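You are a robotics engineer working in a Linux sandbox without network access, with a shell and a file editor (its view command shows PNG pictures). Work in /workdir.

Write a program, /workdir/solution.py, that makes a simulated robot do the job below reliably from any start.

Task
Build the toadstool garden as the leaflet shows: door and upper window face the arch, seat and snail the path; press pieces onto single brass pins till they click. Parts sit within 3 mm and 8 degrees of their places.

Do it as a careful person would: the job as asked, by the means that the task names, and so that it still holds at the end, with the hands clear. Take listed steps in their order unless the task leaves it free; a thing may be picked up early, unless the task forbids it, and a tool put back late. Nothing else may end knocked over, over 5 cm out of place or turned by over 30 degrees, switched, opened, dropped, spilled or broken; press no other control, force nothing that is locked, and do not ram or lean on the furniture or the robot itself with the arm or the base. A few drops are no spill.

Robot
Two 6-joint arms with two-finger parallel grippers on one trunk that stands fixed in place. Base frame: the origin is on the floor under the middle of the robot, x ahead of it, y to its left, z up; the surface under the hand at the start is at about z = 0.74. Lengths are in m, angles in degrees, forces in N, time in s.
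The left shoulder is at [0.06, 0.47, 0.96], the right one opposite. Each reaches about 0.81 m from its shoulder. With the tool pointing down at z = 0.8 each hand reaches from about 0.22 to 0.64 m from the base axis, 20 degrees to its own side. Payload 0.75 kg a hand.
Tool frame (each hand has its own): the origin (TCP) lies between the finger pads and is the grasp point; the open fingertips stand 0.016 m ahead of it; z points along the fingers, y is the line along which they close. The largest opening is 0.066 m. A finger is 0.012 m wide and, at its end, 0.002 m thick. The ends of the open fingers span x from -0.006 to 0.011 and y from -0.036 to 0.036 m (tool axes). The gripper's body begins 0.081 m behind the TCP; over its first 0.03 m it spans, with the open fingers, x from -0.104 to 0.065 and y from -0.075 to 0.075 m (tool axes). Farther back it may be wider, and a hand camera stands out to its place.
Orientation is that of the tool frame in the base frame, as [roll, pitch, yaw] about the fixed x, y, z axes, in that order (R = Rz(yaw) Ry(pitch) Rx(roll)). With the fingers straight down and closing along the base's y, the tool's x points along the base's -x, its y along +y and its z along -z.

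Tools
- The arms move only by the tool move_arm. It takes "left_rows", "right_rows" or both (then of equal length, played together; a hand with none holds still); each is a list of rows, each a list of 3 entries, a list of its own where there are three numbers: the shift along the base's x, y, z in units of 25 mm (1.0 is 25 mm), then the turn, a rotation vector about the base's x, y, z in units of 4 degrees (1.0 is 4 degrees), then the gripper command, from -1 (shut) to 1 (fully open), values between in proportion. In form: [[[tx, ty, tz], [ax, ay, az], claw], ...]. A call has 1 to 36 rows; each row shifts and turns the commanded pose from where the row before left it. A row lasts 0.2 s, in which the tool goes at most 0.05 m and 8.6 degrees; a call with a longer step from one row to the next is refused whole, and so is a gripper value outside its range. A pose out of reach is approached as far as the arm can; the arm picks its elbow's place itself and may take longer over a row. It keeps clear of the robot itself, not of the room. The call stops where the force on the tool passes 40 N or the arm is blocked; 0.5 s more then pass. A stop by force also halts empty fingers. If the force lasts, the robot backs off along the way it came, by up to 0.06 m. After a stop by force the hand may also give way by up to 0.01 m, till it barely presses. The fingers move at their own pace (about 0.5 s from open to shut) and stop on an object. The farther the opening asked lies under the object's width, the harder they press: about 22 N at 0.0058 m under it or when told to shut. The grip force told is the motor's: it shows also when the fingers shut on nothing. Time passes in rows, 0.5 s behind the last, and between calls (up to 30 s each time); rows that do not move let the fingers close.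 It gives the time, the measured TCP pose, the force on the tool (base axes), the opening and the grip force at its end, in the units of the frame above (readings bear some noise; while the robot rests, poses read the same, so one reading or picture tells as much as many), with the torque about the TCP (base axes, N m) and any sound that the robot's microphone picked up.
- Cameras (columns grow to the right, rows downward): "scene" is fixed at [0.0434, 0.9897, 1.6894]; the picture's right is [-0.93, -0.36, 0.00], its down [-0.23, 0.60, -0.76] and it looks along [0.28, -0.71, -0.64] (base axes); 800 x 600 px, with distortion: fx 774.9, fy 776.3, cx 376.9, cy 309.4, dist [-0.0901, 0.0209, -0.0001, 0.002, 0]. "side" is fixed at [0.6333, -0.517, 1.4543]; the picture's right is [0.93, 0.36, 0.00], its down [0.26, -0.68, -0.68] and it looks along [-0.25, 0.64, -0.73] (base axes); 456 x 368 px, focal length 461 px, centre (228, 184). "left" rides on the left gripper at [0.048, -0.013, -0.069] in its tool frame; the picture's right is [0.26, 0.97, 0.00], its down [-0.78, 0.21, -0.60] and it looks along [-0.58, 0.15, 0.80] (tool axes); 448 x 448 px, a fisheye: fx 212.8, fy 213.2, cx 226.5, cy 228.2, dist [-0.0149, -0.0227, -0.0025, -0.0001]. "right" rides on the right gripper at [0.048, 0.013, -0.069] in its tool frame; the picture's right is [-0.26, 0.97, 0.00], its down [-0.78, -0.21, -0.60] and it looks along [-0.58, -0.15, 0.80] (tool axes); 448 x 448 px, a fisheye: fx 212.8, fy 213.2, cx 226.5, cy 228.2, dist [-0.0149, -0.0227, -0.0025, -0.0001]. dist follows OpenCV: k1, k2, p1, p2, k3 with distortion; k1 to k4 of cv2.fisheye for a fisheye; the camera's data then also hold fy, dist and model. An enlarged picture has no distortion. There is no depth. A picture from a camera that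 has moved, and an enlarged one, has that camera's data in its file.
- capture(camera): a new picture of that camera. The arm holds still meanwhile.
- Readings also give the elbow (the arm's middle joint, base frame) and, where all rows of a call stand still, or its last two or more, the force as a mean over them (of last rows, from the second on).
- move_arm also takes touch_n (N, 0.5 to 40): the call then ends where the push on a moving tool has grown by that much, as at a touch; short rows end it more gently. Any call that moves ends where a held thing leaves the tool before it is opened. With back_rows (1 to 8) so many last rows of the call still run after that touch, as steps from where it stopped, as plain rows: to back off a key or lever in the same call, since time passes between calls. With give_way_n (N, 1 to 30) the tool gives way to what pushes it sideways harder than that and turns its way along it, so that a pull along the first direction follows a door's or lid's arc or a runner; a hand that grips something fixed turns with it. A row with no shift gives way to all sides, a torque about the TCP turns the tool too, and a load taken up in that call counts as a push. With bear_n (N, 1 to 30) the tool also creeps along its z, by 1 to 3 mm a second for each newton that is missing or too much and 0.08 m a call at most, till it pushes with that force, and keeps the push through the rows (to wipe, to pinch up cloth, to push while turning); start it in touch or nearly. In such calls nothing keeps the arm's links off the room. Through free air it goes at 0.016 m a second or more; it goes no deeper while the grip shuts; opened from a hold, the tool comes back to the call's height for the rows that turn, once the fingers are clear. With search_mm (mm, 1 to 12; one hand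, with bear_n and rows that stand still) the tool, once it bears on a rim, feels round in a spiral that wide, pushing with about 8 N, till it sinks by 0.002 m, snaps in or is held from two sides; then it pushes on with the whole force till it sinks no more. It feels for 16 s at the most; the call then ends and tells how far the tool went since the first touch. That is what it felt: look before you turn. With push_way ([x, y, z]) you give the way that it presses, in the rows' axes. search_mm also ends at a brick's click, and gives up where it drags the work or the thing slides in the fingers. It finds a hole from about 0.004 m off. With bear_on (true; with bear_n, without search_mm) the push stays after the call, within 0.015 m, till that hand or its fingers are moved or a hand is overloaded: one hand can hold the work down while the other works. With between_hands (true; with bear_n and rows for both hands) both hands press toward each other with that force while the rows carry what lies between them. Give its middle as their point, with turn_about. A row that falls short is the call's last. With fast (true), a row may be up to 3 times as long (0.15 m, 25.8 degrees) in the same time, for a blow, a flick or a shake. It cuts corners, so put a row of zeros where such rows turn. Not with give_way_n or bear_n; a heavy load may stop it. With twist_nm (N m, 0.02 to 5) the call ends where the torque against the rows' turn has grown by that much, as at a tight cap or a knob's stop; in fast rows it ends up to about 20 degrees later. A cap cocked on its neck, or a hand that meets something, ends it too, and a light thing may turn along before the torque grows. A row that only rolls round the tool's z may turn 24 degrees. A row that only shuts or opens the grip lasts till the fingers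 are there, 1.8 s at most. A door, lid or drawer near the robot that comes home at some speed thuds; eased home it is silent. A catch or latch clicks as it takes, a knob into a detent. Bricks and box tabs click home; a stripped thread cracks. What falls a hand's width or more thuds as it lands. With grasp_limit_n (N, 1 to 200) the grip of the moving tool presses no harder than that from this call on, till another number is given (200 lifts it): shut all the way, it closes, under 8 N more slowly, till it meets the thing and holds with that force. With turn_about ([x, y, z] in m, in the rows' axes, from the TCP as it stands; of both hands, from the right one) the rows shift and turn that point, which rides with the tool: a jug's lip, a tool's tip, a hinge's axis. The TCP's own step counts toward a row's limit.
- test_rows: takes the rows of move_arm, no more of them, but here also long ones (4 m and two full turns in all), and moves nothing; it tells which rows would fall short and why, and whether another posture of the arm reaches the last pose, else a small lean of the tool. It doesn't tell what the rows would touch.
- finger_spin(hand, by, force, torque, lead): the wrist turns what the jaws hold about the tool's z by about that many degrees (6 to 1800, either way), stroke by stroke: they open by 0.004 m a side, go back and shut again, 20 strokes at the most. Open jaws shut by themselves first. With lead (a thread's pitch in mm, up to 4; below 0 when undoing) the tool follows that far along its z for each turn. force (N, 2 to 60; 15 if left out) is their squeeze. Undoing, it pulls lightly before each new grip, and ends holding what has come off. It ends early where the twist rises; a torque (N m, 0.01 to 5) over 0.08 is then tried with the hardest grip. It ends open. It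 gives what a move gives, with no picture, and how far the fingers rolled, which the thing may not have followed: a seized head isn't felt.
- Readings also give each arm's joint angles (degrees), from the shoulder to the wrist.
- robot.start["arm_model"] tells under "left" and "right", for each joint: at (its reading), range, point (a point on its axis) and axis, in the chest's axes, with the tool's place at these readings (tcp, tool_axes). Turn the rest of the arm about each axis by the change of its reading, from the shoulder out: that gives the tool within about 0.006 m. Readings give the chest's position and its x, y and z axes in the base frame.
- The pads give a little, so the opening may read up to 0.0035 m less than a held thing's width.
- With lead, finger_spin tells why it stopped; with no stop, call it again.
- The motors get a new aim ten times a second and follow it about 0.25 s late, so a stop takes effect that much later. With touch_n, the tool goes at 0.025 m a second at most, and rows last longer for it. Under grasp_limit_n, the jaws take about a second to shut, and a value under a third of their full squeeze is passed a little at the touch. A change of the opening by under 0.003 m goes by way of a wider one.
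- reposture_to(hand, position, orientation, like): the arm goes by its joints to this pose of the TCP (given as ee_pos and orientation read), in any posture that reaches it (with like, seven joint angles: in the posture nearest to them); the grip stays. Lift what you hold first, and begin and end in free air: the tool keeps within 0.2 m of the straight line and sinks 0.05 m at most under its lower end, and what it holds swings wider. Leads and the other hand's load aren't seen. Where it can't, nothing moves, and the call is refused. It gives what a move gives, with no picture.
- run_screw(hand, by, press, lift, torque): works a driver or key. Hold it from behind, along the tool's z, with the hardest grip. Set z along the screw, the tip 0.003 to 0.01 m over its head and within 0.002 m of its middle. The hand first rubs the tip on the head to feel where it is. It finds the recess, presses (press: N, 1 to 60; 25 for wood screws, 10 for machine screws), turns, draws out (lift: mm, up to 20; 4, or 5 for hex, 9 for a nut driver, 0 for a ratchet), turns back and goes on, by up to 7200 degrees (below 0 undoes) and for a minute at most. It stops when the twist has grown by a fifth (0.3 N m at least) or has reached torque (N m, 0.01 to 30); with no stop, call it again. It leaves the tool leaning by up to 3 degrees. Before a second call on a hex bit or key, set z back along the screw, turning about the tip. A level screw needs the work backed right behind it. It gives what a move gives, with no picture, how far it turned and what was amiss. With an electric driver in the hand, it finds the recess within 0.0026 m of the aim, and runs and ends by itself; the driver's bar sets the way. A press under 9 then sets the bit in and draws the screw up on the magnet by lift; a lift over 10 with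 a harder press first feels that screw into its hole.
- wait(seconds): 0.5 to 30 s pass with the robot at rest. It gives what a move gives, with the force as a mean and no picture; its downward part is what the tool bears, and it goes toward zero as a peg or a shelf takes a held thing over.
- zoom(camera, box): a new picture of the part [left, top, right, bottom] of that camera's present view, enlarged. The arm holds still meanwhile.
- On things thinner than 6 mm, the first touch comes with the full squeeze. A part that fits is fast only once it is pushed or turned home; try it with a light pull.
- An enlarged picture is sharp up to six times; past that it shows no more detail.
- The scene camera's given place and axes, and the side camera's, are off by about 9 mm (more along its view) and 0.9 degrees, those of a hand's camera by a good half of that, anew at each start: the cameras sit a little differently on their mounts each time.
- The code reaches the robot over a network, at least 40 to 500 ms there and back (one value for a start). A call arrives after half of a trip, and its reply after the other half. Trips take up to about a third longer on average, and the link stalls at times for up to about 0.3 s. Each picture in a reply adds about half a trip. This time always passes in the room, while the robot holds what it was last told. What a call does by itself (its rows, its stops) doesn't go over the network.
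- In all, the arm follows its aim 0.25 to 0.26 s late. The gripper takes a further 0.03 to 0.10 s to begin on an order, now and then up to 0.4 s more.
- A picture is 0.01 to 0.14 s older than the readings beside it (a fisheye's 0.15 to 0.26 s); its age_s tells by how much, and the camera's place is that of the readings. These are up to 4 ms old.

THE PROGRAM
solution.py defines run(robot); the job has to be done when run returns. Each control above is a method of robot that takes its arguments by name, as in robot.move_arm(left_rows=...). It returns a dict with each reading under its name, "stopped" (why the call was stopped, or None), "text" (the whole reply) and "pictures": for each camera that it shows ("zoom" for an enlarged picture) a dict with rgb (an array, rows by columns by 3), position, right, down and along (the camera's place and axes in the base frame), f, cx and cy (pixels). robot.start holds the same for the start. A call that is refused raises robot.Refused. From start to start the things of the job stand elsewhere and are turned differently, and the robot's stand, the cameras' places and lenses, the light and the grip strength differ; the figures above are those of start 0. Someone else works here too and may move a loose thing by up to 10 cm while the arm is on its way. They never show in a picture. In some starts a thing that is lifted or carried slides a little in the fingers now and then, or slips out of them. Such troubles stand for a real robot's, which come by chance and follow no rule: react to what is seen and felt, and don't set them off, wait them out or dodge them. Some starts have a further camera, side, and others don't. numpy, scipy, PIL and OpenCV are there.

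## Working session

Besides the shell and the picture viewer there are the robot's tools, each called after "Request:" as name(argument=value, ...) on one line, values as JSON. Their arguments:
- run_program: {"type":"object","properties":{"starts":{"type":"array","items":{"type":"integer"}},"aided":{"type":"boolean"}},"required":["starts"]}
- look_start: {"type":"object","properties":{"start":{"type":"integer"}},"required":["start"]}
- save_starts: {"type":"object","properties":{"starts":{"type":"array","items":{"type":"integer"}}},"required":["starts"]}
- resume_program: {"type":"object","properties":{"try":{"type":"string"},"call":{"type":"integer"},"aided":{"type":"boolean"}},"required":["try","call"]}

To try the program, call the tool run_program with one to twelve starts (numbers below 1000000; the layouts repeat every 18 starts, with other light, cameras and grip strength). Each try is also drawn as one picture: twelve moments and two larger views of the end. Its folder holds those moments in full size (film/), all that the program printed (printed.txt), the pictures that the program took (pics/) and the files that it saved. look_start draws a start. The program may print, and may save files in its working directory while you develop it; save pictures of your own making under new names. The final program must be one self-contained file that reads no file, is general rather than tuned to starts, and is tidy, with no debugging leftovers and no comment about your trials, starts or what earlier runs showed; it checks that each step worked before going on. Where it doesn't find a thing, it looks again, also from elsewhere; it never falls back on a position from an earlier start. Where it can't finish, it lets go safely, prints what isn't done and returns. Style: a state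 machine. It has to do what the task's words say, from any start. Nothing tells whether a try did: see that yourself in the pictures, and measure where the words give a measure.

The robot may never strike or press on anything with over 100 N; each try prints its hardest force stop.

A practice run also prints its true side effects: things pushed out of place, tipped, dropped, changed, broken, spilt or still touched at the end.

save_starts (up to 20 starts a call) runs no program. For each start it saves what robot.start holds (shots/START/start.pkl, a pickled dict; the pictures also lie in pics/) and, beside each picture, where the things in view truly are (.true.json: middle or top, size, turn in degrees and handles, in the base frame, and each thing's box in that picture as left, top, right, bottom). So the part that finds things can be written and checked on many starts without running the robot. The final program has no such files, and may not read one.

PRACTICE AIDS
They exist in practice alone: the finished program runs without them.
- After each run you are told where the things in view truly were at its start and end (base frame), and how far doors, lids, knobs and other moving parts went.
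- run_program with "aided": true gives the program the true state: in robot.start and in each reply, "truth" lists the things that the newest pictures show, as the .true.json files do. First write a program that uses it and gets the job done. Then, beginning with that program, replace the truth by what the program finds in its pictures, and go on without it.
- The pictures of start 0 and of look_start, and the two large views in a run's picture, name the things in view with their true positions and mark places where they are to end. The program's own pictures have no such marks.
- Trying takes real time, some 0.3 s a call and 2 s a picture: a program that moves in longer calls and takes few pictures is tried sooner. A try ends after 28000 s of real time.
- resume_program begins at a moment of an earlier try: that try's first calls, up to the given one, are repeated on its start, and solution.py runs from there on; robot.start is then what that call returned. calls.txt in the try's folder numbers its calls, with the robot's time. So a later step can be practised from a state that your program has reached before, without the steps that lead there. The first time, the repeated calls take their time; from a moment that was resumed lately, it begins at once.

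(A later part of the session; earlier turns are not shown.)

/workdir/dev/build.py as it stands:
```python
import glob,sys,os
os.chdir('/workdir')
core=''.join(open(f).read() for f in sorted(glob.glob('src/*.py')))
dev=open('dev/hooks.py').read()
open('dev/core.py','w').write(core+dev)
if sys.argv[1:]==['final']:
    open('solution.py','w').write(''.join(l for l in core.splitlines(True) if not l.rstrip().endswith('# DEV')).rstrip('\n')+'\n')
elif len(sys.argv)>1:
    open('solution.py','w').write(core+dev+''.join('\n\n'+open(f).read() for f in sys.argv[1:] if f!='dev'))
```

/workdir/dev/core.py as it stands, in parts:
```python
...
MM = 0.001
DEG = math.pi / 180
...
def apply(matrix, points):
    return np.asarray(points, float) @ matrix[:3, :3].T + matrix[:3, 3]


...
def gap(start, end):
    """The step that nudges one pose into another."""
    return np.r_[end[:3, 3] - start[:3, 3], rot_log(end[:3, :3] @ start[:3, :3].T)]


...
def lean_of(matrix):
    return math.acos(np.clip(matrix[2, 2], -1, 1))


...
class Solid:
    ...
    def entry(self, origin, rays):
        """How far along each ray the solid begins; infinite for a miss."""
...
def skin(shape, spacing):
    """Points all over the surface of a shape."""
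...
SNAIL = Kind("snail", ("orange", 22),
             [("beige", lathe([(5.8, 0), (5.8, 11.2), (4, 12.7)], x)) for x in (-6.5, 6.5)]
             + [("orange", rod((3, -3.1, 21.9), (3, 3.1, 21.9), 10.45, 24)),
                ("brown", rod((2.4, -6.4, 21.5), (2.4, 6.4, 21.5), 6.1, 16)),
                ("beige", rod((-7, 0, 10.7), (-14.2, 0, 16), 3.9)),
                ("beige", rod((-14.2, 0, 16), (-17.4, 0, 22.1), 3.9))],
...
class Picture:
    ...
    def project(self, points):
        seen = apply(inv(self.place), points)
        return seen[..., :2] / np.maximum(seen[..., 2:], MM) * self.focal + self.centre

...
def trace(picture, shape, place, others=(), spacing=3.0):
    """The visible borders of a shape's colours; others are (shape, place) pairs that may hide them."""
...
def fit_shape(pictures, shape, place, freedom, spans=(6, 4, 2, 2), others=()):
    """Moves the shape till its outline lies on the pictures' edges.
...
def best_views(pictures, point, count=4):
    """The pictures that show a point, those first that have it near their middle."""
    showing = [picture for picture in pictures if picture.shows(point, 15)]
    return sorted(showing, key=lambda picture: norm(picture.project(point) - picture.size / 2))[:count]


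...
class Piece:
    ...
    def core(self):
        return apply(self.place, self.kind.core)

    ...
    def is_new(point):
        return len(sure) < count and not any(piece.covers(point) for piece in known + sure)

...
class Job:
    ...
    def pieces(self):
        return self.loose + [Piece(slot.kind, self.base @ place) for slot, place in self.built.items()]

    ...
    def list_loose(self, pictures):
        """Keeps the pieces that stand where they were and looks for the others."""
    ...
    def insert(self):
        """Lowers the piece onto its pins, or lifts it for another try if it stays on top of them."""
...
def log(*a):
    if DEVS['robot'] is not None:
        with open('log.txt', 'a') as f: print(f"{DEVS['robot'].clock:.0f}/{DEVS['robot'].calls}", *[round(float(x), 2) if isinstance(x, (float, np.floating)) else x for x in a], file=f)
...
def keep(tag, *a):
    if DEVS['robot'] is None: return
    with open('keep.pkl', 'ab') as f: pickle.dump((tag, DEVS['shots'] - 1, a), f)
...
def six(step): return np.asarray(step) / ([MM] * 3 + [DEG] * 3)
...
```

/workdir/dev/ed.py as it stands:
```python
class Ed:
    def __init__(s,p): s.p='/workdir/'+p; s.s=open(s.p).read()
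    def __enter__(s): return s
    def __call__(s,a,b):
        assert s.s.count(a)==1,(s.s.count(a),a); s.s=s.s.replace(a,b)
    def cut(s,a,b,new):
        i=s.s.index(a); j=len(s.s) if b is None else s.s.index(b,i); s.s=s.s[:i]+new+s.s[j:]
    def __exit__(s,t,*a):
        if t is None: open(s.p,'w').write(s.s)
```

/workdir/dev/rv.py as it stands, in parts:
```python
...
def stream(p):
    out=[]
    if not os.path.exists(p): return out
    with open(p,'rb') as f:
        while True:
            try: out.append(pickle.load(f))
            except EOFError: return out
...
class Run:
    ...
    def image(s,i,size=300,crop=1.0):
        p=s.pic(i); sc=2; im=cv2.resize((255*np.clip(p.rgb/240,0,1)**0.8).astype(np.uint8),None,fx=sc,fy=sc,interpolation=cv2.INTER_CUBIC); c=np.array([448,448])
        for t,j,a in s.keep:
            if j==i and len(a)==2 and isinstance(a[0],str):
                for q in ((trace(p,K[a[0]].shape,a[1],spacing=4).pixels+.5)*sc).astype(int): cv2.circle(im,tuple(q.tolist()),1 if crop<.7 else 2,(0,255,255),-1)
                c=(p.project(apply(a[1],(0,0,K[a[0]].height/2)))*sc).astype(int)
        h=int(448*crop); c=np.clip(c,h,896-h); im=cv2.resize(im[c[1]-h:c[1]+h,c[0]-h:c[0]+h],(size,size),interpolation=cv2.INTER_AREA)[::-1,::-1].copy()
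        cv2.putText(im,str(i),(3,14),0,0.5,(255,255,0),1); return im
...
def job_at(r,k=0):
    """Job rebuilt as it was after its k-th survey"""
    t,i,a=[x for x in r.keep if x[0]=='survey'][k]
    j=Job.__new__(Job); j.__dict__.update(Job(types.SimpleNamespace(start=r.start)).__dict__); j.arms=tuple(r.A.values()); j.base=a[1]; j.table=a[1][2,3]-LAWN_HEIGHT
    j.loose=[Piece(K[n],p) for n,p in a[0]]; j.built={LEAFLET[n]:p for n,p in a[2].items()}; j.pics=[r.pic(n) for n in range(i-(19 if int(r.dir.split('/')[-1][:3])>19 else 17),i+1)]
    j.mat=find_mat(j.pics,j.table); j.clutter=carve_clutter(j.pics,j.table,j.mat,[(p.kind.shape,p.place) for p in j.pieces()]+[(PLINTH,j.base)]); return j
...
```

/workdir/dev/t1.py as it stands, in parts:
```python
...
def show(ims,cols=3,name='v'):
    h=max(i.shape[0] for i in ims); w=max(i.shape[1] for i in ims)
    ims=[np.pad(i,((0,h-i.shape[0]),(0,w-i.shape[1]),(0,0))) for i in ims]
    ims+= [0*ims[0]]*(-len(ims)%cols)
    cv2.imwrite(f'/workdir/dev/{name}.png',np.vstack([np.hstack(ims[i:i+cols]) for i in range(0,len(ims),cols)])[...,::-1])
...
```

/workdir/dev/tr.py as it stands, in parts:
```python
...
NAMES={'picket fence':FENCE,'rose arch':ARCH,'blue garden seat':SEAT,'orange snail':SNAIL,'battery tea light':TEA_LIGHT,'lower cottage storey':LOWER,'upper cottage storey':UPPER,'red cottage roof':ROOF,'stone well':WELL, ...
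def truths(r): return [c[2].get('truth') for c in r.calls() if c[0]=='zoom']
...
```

```bash
cd /workdir && python dev/build.py && cd dev && cat > lean1.py <<'E'
from tr import *
r=Run(41,160); T=truths(r)
for i in (97,105,117):
    print([ (x['name'],x['centre'],{k:v for k,v in x.items() if k in('tilt','yaw','turn','turn_deg')}) for x in T[i] or [] if 'snail' in x['name']])
j=job_at(r,1); pt=np.array([0.516,-0.083,0.78])
chk=[a for t,i,a in r.keep if t=='check' and i==97][0][1]
V=best_views(j.pics,apply(chk,SNAIL.core),6)
fit=fit_shape(V,SNAIL.shape,chk,np.array([5*MM]*3+[15*DEG]*3),(8,6,4,2,2)); print(fit.support,fit.length,six(gap(chk,fit.place)),lean_of(fit.place)/DEG)
ims=[r.image(97,300,0.4)]
for p in V[:5]:
    im=cv2.resize((255*np.clip(p.rgb/240,0,1)**0.8).astype(np.uint8),None,fx=4,fy=4,interpolation=cv2.INTER_CUBIC)
    for q in ((trace(p,SNAIL.shape,fit.place,spacing=2).pixels+.5)*4).astype(int): cv2.circle(im,tuple(q.tolist()),1,(0,255,255),-1)
    c=np.clip((p.project(apply(fit.place,(0,0,.015)))*4).astype(int),150,448*4-150); ims.append(im[c[1]-150:c[1]+150,c[0]-150:c[0]+150][::-1,::-1].copy())
show(ims,6)
E
python lean1.py
```

```text
[('orange snail', [0.516, -0.086, 0.78], {'yaw': -117.0, 'tilt': 26})]
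[('orange snail', [0.516, -0.086, 0.78], {'yaw': -117.0, 'tilt': 26})]
[('orange snail', [0.516, -0.086, 0.78], {'yaw': -117.0, 'tilt': 26})]
0.03158608 360 [-1.06 -4.05 -0.91 -1.39 -0.67  0.94] 16.22421451864833
```

View /workdir/dev/v.png

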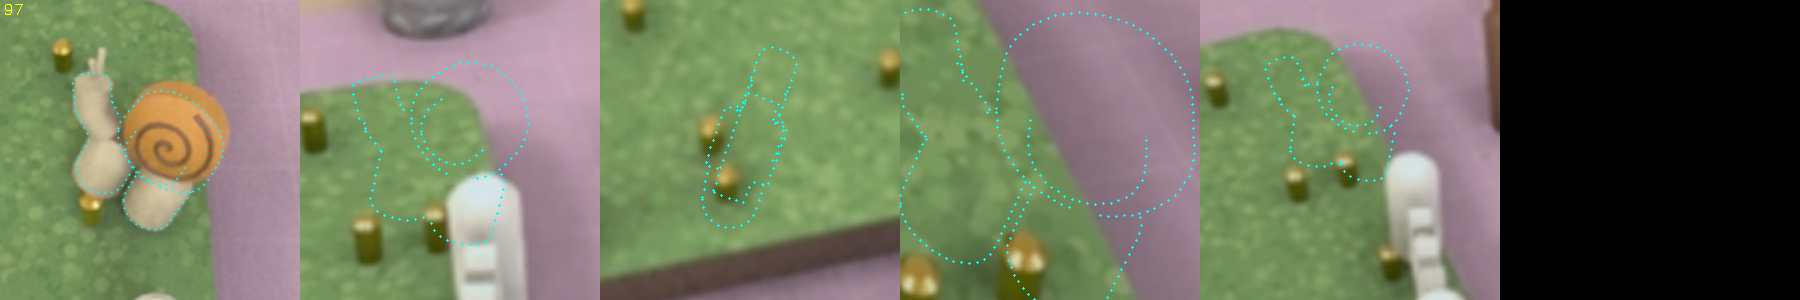

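```bash
cd /workdir/dev && sed -i 's/job_at(r,1)/job_at(r,2)/' lean1.py && python lean1.py
```

```text
[('orange snail', [0.516, -0.086, 0.78], {'yaw': -117.0, 'tilt': 26})]
[('orange snail', [0.516, -0.086, 0.78], {'yaw': -117.0, 'tilt': 26})]
[('orange snail', [0.516, -0.086, 0.78], {'yaw': -117.0, 'tilt': 26})]
0.80188113 322 [-1.56  0.74  0.7   6.84  7.88  9.96] 26.760969699728477
```

View /workdir/dev/v.png

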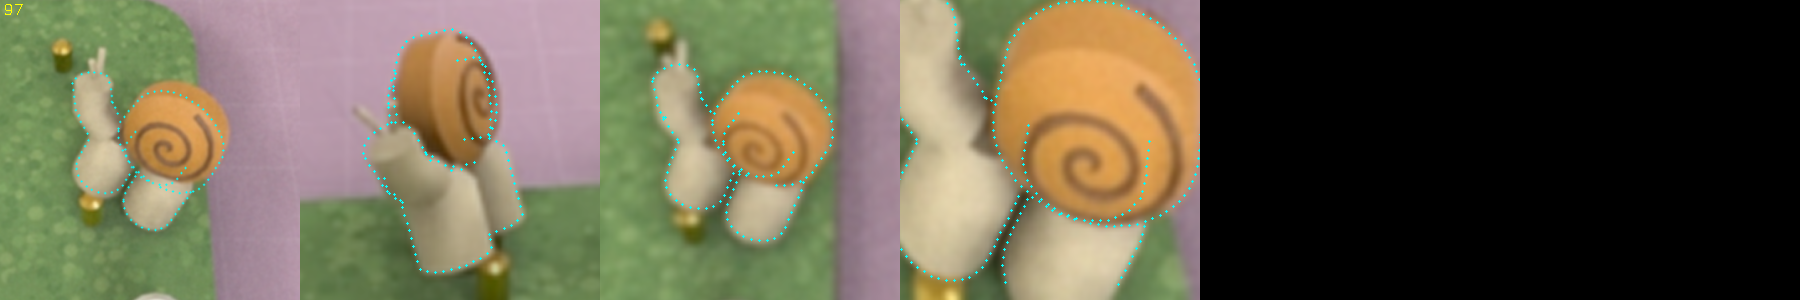

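```bash
cd /workdir && python - <<'E'
import sys; sys.path.insert(0,'dev')
from ed import Ed
with Ed('src/h_find.py') as e:
    e('''    """Up to count pieces of a kind that stand or lie on one of the levels and are not among the known ones."""
    sure, doubtful = [], []
''','''    """Up to count pieces of a kind that stand, lie or lean on one of the levels and are not among the known ones."""
    sure, doubtful, rated = [], [], []
''')
    e('''            if fit.length > 40 and fit.support > 0.5 and is_new(piece.core):
                log('   found', kind.name, fit.support, fit.length, piece.core / MM, lean_of(fit.place) / DEG) if piece.fallen or fit.support < 0.68 else 0  # DEV
                if fit.support > 0.68 + 0.1 * piece.fallen:
                    sure.append(piece)
                else:
                    doubtful.append((fit.support - 0.05 * piece.fallen, piece))
    for _, piece in sorted(doubtful, key=lambda rated: -rated[0]):
        if is_new(piece.core):
            sure.append(piece)
''','''            if fit.length > 40 and is_new(piece.core):
                if fit.support > 0.68 + 0.1 * piece.fallen:
                    sure.append(piece)
                else:
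                    doubtful.append((fit.support, piece, views))
    for support, piece, views in sorted(doubtful, key=lambda entry: -entry[0])[:8] if len(sure) < count else ():
        leaning = fit_shape(views, kind.shape, piece.place, LEANING, (12, 8, 6, 4, 2, 2))
        log('   doubt', kind.name, support, piece.core / MM, lean_of(piece.place) / DEG, leaning.support, leaning.length, lean_of(leaning.place) / DEG)  # DEV
        if leaning.length > 80 and leaning.support > max(support + 0.12, 0.65):
            support, piece.place = leaning.support, leaning.place
        rated.append((support, piece))
    for support, piece in sorted(rated, key=lambda entry: 0.05 * entry[1].fallen - entry[0]):
        if support > 0.5 and is_new(piece.core):
            sure.append(piece)
''')
with Ed('src/e_vision.py') as e:
    e('''FREE = np.array''','''LEANING = np.array([6 * MM] * 3 + [20 * DEG] * 3)
FREE = np.array''')
with Ed('src/h_find.py') as e:
    e('''rough, np.array([3 * MM] * 3 + [5 * DEG] * 3), (8, 4, 2, 2), others)''','''rough, LEANING / 3, (8, 4, 2, 2), others)''')
E
python dev/build.py; cd dev; cat > lean2.py <<'E'
"""re-runs the piece search from scratch on stored surveys and compares with the truth"""
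from tr import *
import core,sys,multiprocessing as mp
def one(a):
    n,s,k=a; r=Run(n,s); T=truths(r); t,i,x=[x for x in r.keep if x[0]=='survey'][k]; out=[]
    core.log=lambda *a: out.append(' '.join(str(round(float(v),2)) if isinstance(v,(float,np.floating)) else str(v) for v in a)) if 'doubt' in a[0] and a[5]>0.55 else 0
    j=job_at(r,k); j.loose=[]; t0=time.time(); j.list_loose(j.pics)
    tr={}
    for q in range(i-19,i+1):
        for y in T[q] or []: tr[y['name'],tuple(np.round(y['centre'],2))]=y
    bad=[]
    for p in j.loose:
        if p.kind not in NAMES.values(): continue
        mid=apply(p.place,(p.kind.skin.max(0)+p.kind.skin.min(0))/2); c=[y for y in tr.values() if NAMES.get(y['name']) is p.kind]
        if c:
            y=min(c,key=lambda y:norm(y['centre']-mid))
            if norm(y['centre']-mid)>0.012 or abs(y['tilt']-lean_of(p.place)/DEG)>8 : bad.append((p.kind.name,((y['centre']-mid)/MM).round().tolist(),y['tilt'],round(lean_of(p.place)/DEG)))
    return a,len(x[0])+len(x[2]),len(j.pieces()),bad,out,round(time.time()-t0)
if __name__=='__main__':
    jobs=[]
    for n in eval(sys.argv[1]):
        for d in sorted(glob.glob(f'/workdir/runs/{n:03d}_start*')):
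            S=[x for x in stream(d+'/keep.pkl') if x[0]=='survey']; jobs+=[(n,int(d.split('_start')[1]),k) for k in range(1,min(len(S),5))]
    with mp.Pool(6) as P:
        for a,was,now,bad,out,t in P.imap(one,jobs):
            if was<19 or now<19 or bad or out: print(a,was,now,bad,t,'s'); [print('     ',o) for o in out[:3]]
    print(len(jobs),'surveys')
E
nproc; time python lean2.py "[41]"
```

```text
2
(41, 152, 1) 19 19 [] 57 s
         doubt fence 0.42 [ 604.84 -156.48  773.2 ] 0.0 0.67 249 2.38
         doubt fence 0.39 [ 404.42 -156.91  775.92] 0.0 0.92 339 13.03
(41, 152, 3) 19 19 [] 59 s
         doubt arch 0.42 [ 400.63 -111.45  808.82] 0.0 0.78 368 14.54
(41, 156, 2) 19 19 [] 90 s
         doubt arch 0.46 [434.26 -39.78 808.51] 0.0 0.86 357 14.01
         doubt arch 0.44 [771.22 509.52 808.41] 0.0 0.57 52 14.75
(41, 157, 1) 19 19 [] 55 s
         doubt fence 0.48 [671.49 448.9  763.53] 90.09 0.55 68 105.0
         doubt fence 0.42 [ 441.36 -208.43  775.66] 0.0 0.95 300 12.42
         doubt fence 0.41 [ 441.61 -208.37  776.04] 0.0 0.95 300 12.41
(41, 157, 2) 19 18 [] 39 s
         doubt seat 0.38 [ 761.15 -340.95  754.2 ] 0.0 0.57 157 1.3
(41, 158, 1) 19 19 [] 49 s
         doubt fence 0.43 [ 420.17 -140.45  775.23] 0.0 0.96 354 12.38
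(41, 160, 1) 19 19 [] 38 s
         doubt fence 0.61 [457.05 -87.15 775.54] 0.0 0.93 259 12.39
         doubt fence 0.61 [457.1  -87.13 775.58] 0.0 0.93 258 12.38
(41, 160, 2) 18 18 [] 38 s
(41, 160, 3) 18 19 [] 35 s
         doubt snail 0.4 [518.67 -85.34 781.47] 0.0 0.8 346 26.31
17 surveys
real	2m13.213s
user	4m17.866s
sys	0m1.475s
```

```bash
cd /workdir/dev; sed -i 's/mp.Pool(6)/mp.Pool(2)/' lean2.py; time timeout 570 python lean2.py "[24,37]" | cut -c1-170
```

```text
(24, 71, 1) 19 19 [] 26 s
         doubt snail 0.61 [ 668.8  -148.51  761.89] 0.0 0.56 320 7.09
(24, 76, 1) 19 19 [] 32 s
         doubt small cap 0.54 [313.91 336.93 749.41] 0.0 0.6 81 3.3
         doubt small cap 0.29 [306.94 333.39 767.08] 0.0 0.59 83 9.33
         doubt snail 0.58 [652.93 -76.34 761.81] 0.0 0.56 306 3.09
(24, 76, 2) 19 19 [] 17 s
         doubt snail 0.64 [652.77 -75.9  762.67] 0.0 0.62 352 3.03
(24, 76, 3) 19 19 [] 35 s
         doubt tree 0.66 [331.99 280.78 765.68] 0.0 0.65 270 0.9
         doubt tree 0.33 [325.47 286.96 782.76] 0.0 0.65 165 1.34
         doubt snail 0.67 [652.25 -76.09 762.43] 0.0 0.66 462 2.79
(24, 76, 4) 19 19 [] 20 s
         doubt small cap 0.54 [313.29 336.95 749.27] 0.0 0.58 82 4.31
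         doubt small cap 0.24 [306.34 333.76 767.1 ] 0.0 0.58 83 10.37
         doubt snail 0.66 [652.72 -76.3  762.42] 0.0 0.61 264 2.78
(24, 78, 1) 19 19 [] 16 s
         doubt snail 0.69 [366.1   61.47 745.91] 88.61 0.69 474 89.04
         doubt snail 0.53 [369.1   56.87 745.71] 87.78 0.57 479 76.76
(24, 78, 2) 19 19 [] 6 s
         doubt orange toadstool 0.74 [627.51 -36.68 754.41] 75.97 0.73 226 75.39
(37, 122, 3) 19 18 [] 2 s
(37, 138, 3) 19 19 [] 21 s
         doubt fence 0.54 [430.94 -79.19 776.51] 0.0 0.95 242 12.55
(37, 144, 1) 19 19 [] 6 s
         doubt orange toadstool 0.64 [273.72 -53.87 766.22] 0.0 0.67 175 0.57
34 surveys
real	2m45.987s
user	5m19.220s
sys	0m1.643s
```

```bash
cd /workdir && python dev/build.py final && md5sum solution.py && wc -l solution.py && awk 'length>120' solution.py | wc -l && grep -n "DEV" solution.py | head; grep -n "log(" solution.py | head; python -m py_compile solution.py && echo ok
```

```text
118b3063866353bb0d567c976dadfb4e  solution.py
2175 solution.py
0
37:def rot_log(matrix):
74:    return np.r_[end[:3, 3] - start[:3, 3], rot_log(end[:3, :3] @ start[:3, :3].T)]
373:    red, green, blue = np.moveaxis(np.log(np.asarray(rgb, np.float32) + PEDESTAL), -1, 0)
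623:        grain = cv2.GaussianBlur(np.log(np.maximum(flat[..., 0] + flat[..., 1], 0) + 8), (0, 0), 1.0)
ok
```

```bash
cd /workdir && cp solution.py backup/final_d.py && rm -rf backup/src_d && cp -r src backup/src_d && ls runs | tail -5
```

```text
041_start156
041_start157
041_start158
041_start159
041_start160
```

Request:
run_program(starts=[161,162,163,164,165,166,167,168,169])

```text
start 161: the program ran to its end; ended at 984 s after 799 calls; force stops 0; side effects: none; picture: runs/042_start161/film.png
truly, at the start (base frame, m): garden base middle [0.482, 0.112, 0.753], turned -90.0 degrees; picket fence middle [0.391, -0.103, 0.755], turned -113.0 degrees; picket fence middle [0.616, -0.095, 0.755], turned -97.0 degrees; picket fence middle [0.626, 0.116, 0.755], turned -68.0 degrees; picket fence middle [0.562, -0.123, 0.755], turned 97.0 degrees; rose arch middle [0.506, -0.078, 0.768], turned -65.0 degrees; blue garden seat middle [0.348, 0.0, 0.755], turned -141.0 degrees; orange snail middle [0.671, -0.144, 0.756], turned -138.0 degrees; battery tea light middle [0.331, 0.066, 0.757], turned -99.0 degrees; lower cottage storey middle [0.43, 0.329, 0.763], turned -69.0 degrees; upper cottage storey middle [0.319, 0.264, 0.767], turned 168.0 degrees; red cottage roof middle [0.59, 0.333, 0.771], turned -90.0 degrees; stone well middle [0.455, -0.063, 0.75], turned 134.0 degrees; tiny yellow toadstool middle [0.309, -0.06, 0.758], turned -6.0 degrees; tiny purple toadstool middle [0.344, 0.13, 0.758], turned -17.0 degrees; tiny orange toadstool middle [0.274, 0.11, 0.758], turned 15.0 degrees
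truly, at the end (base frame, m): garden base middle [0.482, 0.112, 0.753], turned -90.0 degrees; picket fence middle [0.411, 0.057, 0.773], turned -90.0 degrees; picket fence middle [0.446, 0.218, 0.773], turned 1.0 degrees; picket fence middle [0.411, 0.167, 0.773], turned -91.0 degrees; picket fence middle [0.446, 0.006, 0.773], turned 0.0 degrees; rose arch middle [0.411, 0.112, 0.786], turned -90.0 degrees; blue garden seat middle [0.449, 0.079, 0.773], turned 179.0 degrees; orange snail middle [0.499, 0.015, 0.774], turned -89.0 degrees; battery tea light middle [0.514, 0.112, 0.775], turned -43.0 degrees; lower cottage storey middle [0.513, 0.113, 0.781], turned -89.0 degrees; upper cottage storey middle [0.514, 0.113, 0.824], turned -91.0 degrees; red cottage roof middle [0.514, 0.113, 0.872], turned -121.0 degrees; stone well middle [0.448, 0.039, 0.768], turned 158.0 degrees; tiny yellow toadstool middle [0.492, 0.184, 0.776], turned 23.0 degrees; tiny purple toadstool middle [0.446, 0.182, 0.776], turned -41.0 degrees; tiny orange toadstool middle [0.49, 0.057, 0.776], turned 152.0 degrees
the garden is built

start 162: the program ran to its end; ended at 1114 s after 831 calls; force stops 0; side effects: none; picture: runs/042_start162/film.png
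truly, at the start (base frame, m): garden base middle [0.483, 0.11, 0.753], turned -89.0 degrees; picket fence middle [0.615, 0.215, 0.755], turned -56.0 degrees; picket fence middle [0.584, -0.132, 0.755], turned 158.0 degrees; picket fence middle [0.453, -0.077, 0.755], turned 178.0 degrees; picket fence middle [0.448, -0.121, 0.755], turned -8.0 degrees; rose arch middle [0.514, -0.063, 0.768], turned -60.0 degrees; blue garden seat middle [0.572, -0.052, 0.755], turned 84.0 degrees; orange snail middle [0.338, 0.153, 0.756], turned 91.0 degrees; battery tea light middle [0.309, 0.095, 0.757], turned -41.0 degrees; lower cottage storey middle [0.397, 0.291, 0.763], turned 96.0 degrees; upper cottage storey middle [0.486, 0.342, 0.767], turned -116.0 degrees; red cottage roof middle [0.608, 0.333, 0.771], turned 93.0 degrees; stone well middle [0.646, -0.138, 0.75], turned -21.0 degrees; tiny yellow toadstool middle [0.359, 0.001, 0.758], turned -83.0 degrees; tiny purple toadstool middle [0.3, -0.093, 0.758], turned -153.0 degrees; tiny orange toadstool middle [0.309, 0.033, 0.758], turned 163.0 degrees
truly, at the end (base frame, m): garden base middle [0.483, 0.111, 0.753], turned -89.0 degrees; picket fence middle [0.412, 0.165, 0.773], turned -89.0 degrees; picket fence middle [0.446, 0.216, 0.773], turned 0.0 degrees; picket fence middle [0.413, 0.055, 0.773], turned -89.0 degrees; picket fence middle [0.449, 0.004, 0.773], turned 0.0 degrees; rose arch middle [0.412, 0.11, 0.786], turned -90.0 degrees; blue garden seat middle [0.451, 0.077, 0.773], turned -179.0 degrees; orange snail middle [0.501, 0.015, 0.774], turned -91.0 degrees; battery tea light middle [0.515, 0.111, 0.775], turned -27.0 degrees; lower cottage storey middle [0.516, 0.111, 0.781], turned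 -90.0 degrees; upper cottage storey middle [0.516, 0.11, 0.824], turned -89.0 degrees; red cottage roof middle [0.517, 0.11, 0.872], turned 61.0 degrees; stone well middle [0.45, 0.037, 0.768], turned 41.0 degrees; tiny yellow toadstool middle [0.493, 0.183, 0.776], turned -53.0 degrees; tiny purple toadstool middle [0.447, 0.18, 0.776], turned 154.0 degrees; tiny orange toadstool middle [0.492, 0.056, 0.776], turned -149.0 degrees
trouble: the seat is not where it was
trouble: the arm was stopped: stopped in row 9 (left hand): the held thing left the tool; the commanded pose is now the measured one
the garden is built

start 163: the program ran to its end; ended at 1339 s after 915 calls; force stops 0; side effects: none; picture: runs/042_start163/film.png
truly, at the start (base frame, m): garden base middle [0.482, 0.062, 0.753], turned -90.0 degrees; picket fence middle [0.612, -0.186, 0.755], turned 32.0 degrees; picket fence middle [0.368, -0.159, 0.755], turned 65.0 degrees; picket fence middle [0.321, 0.099, 0.755], turned 147.0 degrees; picket fence middle [0.491, -0.184, 0.755], turned -113.0 degrees; rose arch middle [0.522, -0.113, 0.768], turned -78.0 degrees; blue garden seat middle [0.636, -0.059, 0.755], turned 136.0 degrees; orange snail middle [0.626, -0.006, 0.756], turned 87.0 degrees; battery tea light middle [0.282, 0.33, 0.757], turned 86.0 degrees; lower cottage storey middle [0.351, 0.264, 0.763], turned 9.0 degrees; upper cottage storey middle [0.468, 0.259, 0.767], turned -89.0 degrees; red cottage roof middle [0.595, 0.271, 0.771], turned -101.0 degrees; stone well middle [0.294, -0.187, 0.75], turned 145.0 degrees; tiny yellow toadstool middle [0.423, -0.139, 0.758], turned -74.0 degrees; tiny purple toadstool middle [0.337, -0.013, 0.758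], turned 152.0 degrees; tiny orange toadstool middle [0.36, -0.084, 0.758], turned -124.0 degrees
truly, at the end (base frame, m): garden base middle [0.482, 0.062, 0.753], turned -90.0 degrees; picket fence middle [0.411, 0.007, 0.773], turned 90.0 degrees; picket fence middle [0.446, -0.044, 0.773], turned 0.0 degrees; picket fence middle [0.41, 0.117, 0.773], turned 90.0 degrees; picket fence middle [0.446, 0.168, 0.773], turned 0.0 degrees; rose arch middle [0.411, 0.062, 0.786], turned -89.0 degrees; blue garden seat middle [0.449, 0.029, 0.773], turned -180.0 degrees; orange snail middle [0.499, -0.034, 0.774], turned -91.0 degrees; battery tea light middle [0.514, 0.061, 0.775], turned -4.0 degrees; lower cottage storey middle [0.514, 0.063, 0.781], turned -90.0 degrees; upper cottage storey middle [0.514, 0.064, 0.824], turned -89.0 degrees; red cottage roof middle [0.514, 0.064, 0.872], turned -147.0 degrees; stone well middle [0.448, -0.011, 0.768], turned -116.0 degrees; tiny yellow toadstool middle [0.492, 0.134, 0.776], turned -147.0 degrees; tiny purple toadstool middle [0.446, 0.132, 0.776], turned 161.0 degrees; tiny orange toadstool middle [0.49, 0.007, 0.776], turned -91.0 degrees
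trouble: the fingers missed the snail
the garden is built

start 164: the program ran to its end; ended at 1305 s after 916 calls; force stops 0; side effects: none; picture: runs/042_start164/film.png
truly, at the start (base frame, m): garden base middle [0.487, 0.069, 0.753], turned -87.0 degrees; picket fence middle [0.611, -0.115, 0.755], turned 32.0 degrees; picket fence middle [0.692, -0.188, 0.755], turned -119.0 degrees; picket fence middle [0.418, -0.118, 0.755], turned 102.0 degrees; picket fence middle [0.509, -0.144, 0.755], turned 151.0 degrees; rose arch middle [0.62, -0.005, 0.768], turned -72.0 degrees; blue garden seat middle [0.602, -0.176, 0.755], turned -98.0 degrees; orange snail middle [0.27, 0.028, 0.756], turned -107.0 degrees; battery tea light middle [0.321, -0.079, 0.757], turned 168.0 degrees; lower cottage storey middle [0.404, 0.257, 0.763], turned -78.0 degrees; upper cottage storey middle [0.485, 0.292, 0.767], turned -110.0 degrees; red cottage roof middle [0.582, 0.262, 0.771], turned -90.0 degrees; stone well middle [0.429, -0.211, 0.75], turned -57.0 degrees; tiny yellow toadstool middle [0.344, 0.134, 0.758], turned 47.0 degrees; tiny purple toadstool middle [0.494, -0.196, 0.758], turned -137.0 degrees; tiny orange toadstool middle [0.347, -0.005, 0.758], turned 41.0 degrees
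truly, at the end (base frame, m): garden base middle [0.486, 0.069, 0.753], turned -87.0 degrees; picket fence middle [0.412, 0.121, 0.773], turned 93.0 degrees; picket fence middle [0.445, 0.174, 0.773], turned 3.0 degrees; picket fence middle [0.418, 0.011, 0.773], turned 93.0 degrees; picket fence middle [0.455, -0.038, 0.773], turned -177.0 degrees; rose arch middle [0.415, 0.066, 0.786], turned 93.0 degrees; blue garden seat middle [0.455, 0.035, 0.773], turned -178.0 degrees; orange snail middle [0.508, -0.026, 0.774], turned -88.0 degrees; battery tea light middle [0.518, 0.071, 0.775], turned -176.0 degrees; lower cottage storey middle [0.518, 0.07, 0.781], turned -87.0 degrees; upper cottage storey middle [0.518, 0.071, 0.824], turned -86.0 degrees; red cottage roof middle [0.518, 0.071, 0.872], turned -116.0 degrees; stone well middle [0.455, -0.005, 0.768], turned -56.0 degrees; tiny yellow toadstool middle [0.493, 0.142, 0.776], turned 65.0 degrees; tiny purple toadstool middle [0.447, 0.137, 0.776], turned -109.0 degrees; tiny orange toadstool middle [0.497, 0.015, 0.776], turned 74.0 degrees
trouble: the lower storey is not where it was
the garden is built

start 165: the program ran to its end; ended at 1078 s after 811 calls; force stops 0; side effects: none; picture: runs/042_start165/film.png
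truly, at the start (base frame, m): garden base middle [0.458, 0.012, 0.753], turned -86.0 degrees; picket fence middle [0.588, -0.269, 0.755], turned 100.0 degrees; picket fence middle [0.602, 0.122, 0.755], turned 141.0 degrees; picket fence middle [0.313, -0.248, 0.755], turned -156.0 degrees; picket fence middle [0.318, -0.087, 0.755], turned -3.0 degrees; rose arch middle [0.601, -0.041, 0.768], turned -72.0 degrees; blue garden seat middle [0.332, -0.145, 0.755], turned 89.0 degrees; orange snail middle [0.629, -0.127, 0.756], turned -64.0 degrees; battery tea light middle [0.326, 0.19, 0.757], turned -97.0 degrees; lower cottage storey middle [0.402, 0.21, 0.763], turned -63.0 degrees; upper cottage storey middle [0.486, 0.228, 0.767], turned -114.0 degrees; red cottage roof middle [0.592, 0.248, 0.771], turned -87.0 degrees; stone well middle [0.624, -0.188, 0.75], turned -104.0 degrees; tiny yellow toadstool middle [0.388, -0.204, 0.758], turned 134.0 degrees; tiny purple toadstool middle [0.315, -0.199, 0.758], turned 122.0 degrees; tiny orange toadstool middle [0.458, -0.198, 0.758], turned -121.0 degrees
truly, at the end (base frame, m): garden base middle [0.457, 0.011, 0.753], turned -86.0 degrees; picket fence middle [0.413, 0.115, 0.773], turned -176.0 degrees; picket fence middle [0.382, 0.061, 0.773], turned 95.0 degrees; picket fence middle [0.429, -0.097, 0.773], turned -175.0 degrees; picket fence middle [0.39, -0.049, 0.773], turned 94.0 degrees; rose arch middle [0.386, 0.006, 0.786], turned -86.0 degrees; blue garden seat middle [0.426, -0.024, 0.773], turned -175.0 degrees; orange snail middle [0.481, -0.084, 0.774], turned -86.0 degrees; battery tea light middle [0.488, 0.014, 0.775], turned 8.0 degrees; lower cottage storey middle [0.489, 0.013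, 0.781], turned -86.0 degrees; upper cottage storey middle [0.488, 0.013, 0.824], turned -85.0 degrees; red cottage roof middle [0.488, 0.014, 0.872], turned -82.0 degrees; stone well middle [0.428, -0.064, 0.768], turned -40.0 degrees; tiny yellow toadstool middle [0.461, 0.084, 0.776], turned -168.0 degrees; tiny purple toadstool middle [0.416, 0.078, 0.776], turned 119.0 degrees; tiny orange toadstool middle [0.469, -0.043, 0.776], turned -49.0 degrees
trouble: the small cap is not where it was
the garden is built

start 166: the program ran to its end; ended at 1123 s after 858 calls; force stops 0; side effects: none; picture: runs/042_start166/film.png
truly, at the start (base frame, m): garden base middle [0.476, 0.07, 0.753], turned 89.0 degrees; picket fence middle [0.632, -0.169, 0.755], turned 120.0 degrees; picket fence middle [0.547, -0.189, 0.755], turned -136.0 degrees; picket fence middle [0.631, 0.144, 0.755], turned 12.0 degrees; picket fence middle [0.371, -0.105, 0.755], turned -93.0 degrees; rose arch middle [0.503, -0.121, 0.768], turned -113.0 degrees; blue garden seat middle [0.405, -0.182, 0.755], turned 36.0 degrees; orange snail middle [0.657, -0.077, 0.756], turned 75.0 degrees; battery tea light middle [0.272, 0.097, 0.757], turned -102.0 degrees; lower cottage storey middle [0.406, 0.245, 0.763], turned -80.0 degrees; upper cottage storey middle [0.498, 0.301, 0.767], turned -131.0 degrees; red cottage roof middle [0.618, 0.28, 0.771], turned -73.0 degrees; stone well middle [0.434, -0.133, 0.75], turned -102.0 degrees; tiny yellow toadstool middle [0.352, 0.058, 0.758], turned -104.0 degrees; tiny purple toadstool middle [0.297, -0.146, 0.758], turned -131.0 degrees; tiny orange toadstool middle [0.3, 0.191, 0.758], turned -56.0 degrees
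truly, at the end (base frame, m): garden base middle [0.476, 0.069, 0.753], turned 89.0 degrees; picket fence middle [0.546, 0.014, 0.773], turned 89.0 degrees; picket fence middle [0.51, -0.037, 0.773], turned 179.0 degrees; picket fence middle [0.548, 0.123, 0.773], turned -90.0 degrees; picket fence middle [0.514, 0.175, 0.773], turned -1.0 degrees; rose arch middle [0.546, 0.069, 0.786], turned -91.0 degrees; blue garden seat middle [0.509, 0.102, 0.773], turned -2.0 degrees; orange snail middle [0.46, 0.166, 0.774], turned 89.0 degrees; battery tea light middle [0.444, 0.069, 0.775], turned 35.0 degrees; lower cottage storey middle [0.443, 0.07, 0.781], turned 88.0 degrees; upper cottage storey middle [0.444, 0.07, 0.824], turned 90.0 degrees; red cottage roof middle [0.444, 0.07, 0.872], turned -105.0 degrees; stone well middle [0.511, 0.142, 0.768], turned -124.0 degrees; tiny yellow toadstool middle [0.465, -0.002, 0.776], turned -124.0 degrees; tiny purple toadstool middle [0.511, -0.001, 0.776], turned 169.0 degrees; tiny orange toadstool middle [0.468, 0.125, 0.776], turned -43.0 degrees
the garden is built

start 167: the program ran to its end; ended at 898 s after 743 calls; force stops 0; side effects: none; picture: runs/042_start167/film.png
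truly, at the start (base frame, m): garden base middle [0.487, -0.077, 0.753], turned -178.0 degrees; picket fence middle [0.709, -0.314, 0.755], turned -129.0 degrees; picket fence middle [0.656, -0.23, 0.755], turned 94.0 degrees; picket fence middle [0.426, -0.268, 0.755], turned 76.0 degrees; picket fence middle [0.479, -0.242, 0.755], turned -115.0 degrees; rose arch middle [0.597, -0.28, 0.768], turned -84.0 degrees; blue garden seat middle [0.49, -0.341, 0.755], turned -51.0 degrees; orange snail middle [0.574, -0.217, 0.756], turned -92.0 degrees; battery tea light middle [0.318, 0.142, 0.757], turned -91.0 degrees; lower cottage storey middle [0.394, 0.066, 0.763], turned -76.0 degrees; upper cottage storey middle [0.425, 0.158, 0.767], turned -101.0 degrees; red cottage roof middle [0.618, 0.077, 0.771], turned -92.0 degrees; stone well middle [0.283, -0.262, 0.75], turned -46.0 degrees; tiny yellow toadstool middle [0.288, -0.315, 0.758], turned 20.0 degrees; tiny purple toadstool middle [0.337, -0.356, 0.758], turned -176.0 degrees; tiny orange toadstool middle [0.575, -0.337, 0.758], turned 130.0 degrees
truly, at the end (base frame, m): garden base middle [0.486, -0.078, 0.753], turned -178.0 degrees; picket fence middle [0.538, -0.005, 0.773], turned -179.0 degrees; picket fence middle [0.59, -0.038, 0.773], turned 92.0 degrees; picket fence middle [0.428, -0.009, 0.773], turned 1.0 degrees; picket fence middle [0.379, -0.045, 0.773], turned -89.0 degrees; rose arch middle [0.484, -0.007, 0.786], turned -178.0 degrees; blue garden seat middle [0.452, -0.046, 0.773], turned 92.0 degrees; orange snail middle [0.39, -0.098, 0.774], turned -178.0 degrees; battery tea light middle [0.487, -0.11, 0.775], turned -94.0 degrees; lower cottage storey middle [0.488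, -0.11, 0.781], turned -178.0 degrees; upper cottage storey middle [0.489, -0.109, 0.824], turned -178.0 degrees; red cottage roof middle [0.489, -0.11, 0.872], turned -91.0 degrees; stone well middle [0.412, -0.047, 0.768], turned -111.0 degrees; tiny yellow toadstool middle [0.558, -0.085, 0.776], turned -44.0 degrees; tiny purple toadstool middle [0.555, -0.04, 0.776], turned -137.0 degrees; tiny orange toadstool middle [0.431, -0.088, 0.776], turned 156.0 degrees
the garden is built

start 168: the program ran to its end; ended at 1085 s after 831 calls; force stops 0; side effects: none; picture: runs/042_start168/film.png
truly, at the start (base frame, m): garden base middle [0.482, 0.062, 0.753], turned -90.0 degrees; picket fence middle [0.336, -0.148, 0.755], turned -14.0 degrees; picket fence middle [0.403, -0.162, 0.755], turned 48.0 degrees; picket fence middle [0.64, 0.05, 0.755], turned -79.0 degrees; picket fence middle [0.355, 0.013, 0.755], turned 127.0 degrees; rose arch middle [0.487, -0.122, 0.768], turned -84.0 degrees; blue garden seat middle [0.498, -0.191, 0.755], turned 101.0 degrees; orange snail middle [0.366, 0.075, 0.756], turned -85.0 degrees; battery tea light middle [0.416, 0.321, 0.757], turned -167.0 degrees; lower cottage storey middle [0.383, 0.245, 0.763], turned -58.0 degrees; upper cottage storey middle [0.512, 0.319, 0.767], turned -101.0 degrees; red cottage roof middle [0.622, 0.26, 0.771], turned -178.0 degrees; stone well middle [0.372, -0.097, 0.75], turned -59.0 degrees; tiny yellow toadstool middle [0.611, -0.159, 0.758], turned 107.0 degrees; tiny purple toadstool middle [0.661, -0.195, 0.758], turned -87.0 degrees; tiny orange toadstool middle [0.64, -0.044, 0.758], turned -56.0 degrees
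truly, at the end (base frame, m): garden base middle [0.481, 0.062, 0.753], turned -90.0 degrees; picket fence middle [0.446, -0.044, 0.773], turned 0.0 degrees; picket fence middle [0.41, 0.007, 0.773], turned 91.0 degrees; picket fence middle [0.445, 0.168, 0.773], turned 0.0 degrees; picket fence middle [0.41, 0.117, 0.773], turned -90.0 degrees; rose arch middle [0.41, 0.062, 0.786], turned -91.0 degrees; blue garden seat middle [0.448, 0.029, 0.773], turned -180.0 degrees; orange snail middle [0.499, -0.034, 0.774], turned -89.0 degrees; battery tea light middle [0.514, 0.062, 0.775], turned 71.0 degrees; lower cottage storey middle [0.514, 0.063, 0.781], turned -88.0 degrees; upper cottage storey middle [0.514, 0.064, 0.824], turned -90.0 degrees; red cottage roof middle [0.514, 0.064, 0.872], turned 166.0 degrees; stone well middle [0.448, -0.011, 0.768], turned 14.0 degrees; tiny yellow toadstool middle [0.491, 0.134, 0.776], turned -175.0 degrees; tiny purple toadstool middle [0.445, 0.132, 0.776], turned -52.0 degrees; tiny orange toadstool middle [0.49, 0.007, 0.776], turned -7.0 degrees
the garden is built

start 169: the program ran to its end; ended at 1080 s after 759 calls; force stops 0; side effects: none; picture: runs/042_start169/film.png
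truly, at the start (base frame, m): garden base middle [0.482, 0.012, 0.753], turned -90.0 degrees; picket fence middle [0.605, -0.178, 0.755], turned -84.0 degrees; picket fence middle [0.467, -0.247, 0.755], turned 20.0 degrees; picket fence middle [0.605, -0.087, 0.755], turned 75.0 degrees; picket fence middle [0.306, -0.216, 0.755], turned 129.0 degrees; rose arch middle [0.53, -0.147, 0.768], turned -81.0 degrees; blue garden seat middle [0.549, -0.281, 0.755], turned -93.0 degrees; orange snail middle [0.426, -0.14, 0.756], turned -137.0 degrees; battery tea light middle [0.49, 0.208, 0.757], turned 59.0 degrees; lower cottage storey middle [0.344, 0.015, 0.763], turned 16.0 degrees; upper cottage storey middle [0.365, 0.211, 0.767], turned 139.0 degrees; red cottage roof middle [0.603, 0.258, 0.771], turned 4.0 degrees; stone well middle [0.391, -0.205, 0.75], turned -54.0 degrees; tiny yellow toadstool middle [0.344, -0.08, 0.758], turned -179.0 degrees; tiny purple toadstool middle [0.544, -0.223, 0.758], turned -116.0 degrees; tiny orange toadstool middle [0.607, 0.025, 0.758], turned 13.0 degrees
truly, at the end (base frame, m): garden base middle [0.481, 0.012, 0.753], turned -90.0 degrees; picket fence middle [0.446, 0.118, 0.773], turned 0.0 degrees; picket fence middle [0.41, -0.044, 0.773], turned 90.0 degrees; picket fence middle [0.41, 0.066, 0.773], turned 90.0 degrees; picket fence middle [0.446, -0.095, 0.773], turned 0.0 degrees; rose arch middle [0.41, 0.011, 0.786], turned -90.0 degrees; blue garden seat middle [0.449, -0.021, 0.773], turned 179.0 degrees; orange snail middle [0.499, -0.084, 0.774], turned -90.0 degrees; battery tea light middle [0.514, 0.011, 0.775], turned 74.0 degrees; lower cottage storey middle [0.514, 0.012, 0.781], turned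 -90.0 degrees; upper cottage storey middle [0.513, 0.012, 0.824], turned -89.0 degrees; red cottage roof middle [0.513, 0.012, 0.872], turned -41.0 degrees; stone well middle [0.447, -0.061, 0.768], turned 3.0 degrees; tiny yellow toadstool middle [0.491, 0.084, 0.776], turned -148.0 degrees; tiny purple toadstool middle [0.445, 0.082, 0.776], turned -19.0 degrees; tiny orange toadstool middle [0.489, -0.043, 0.776], turned 85.0 degrees
the garden is built
```

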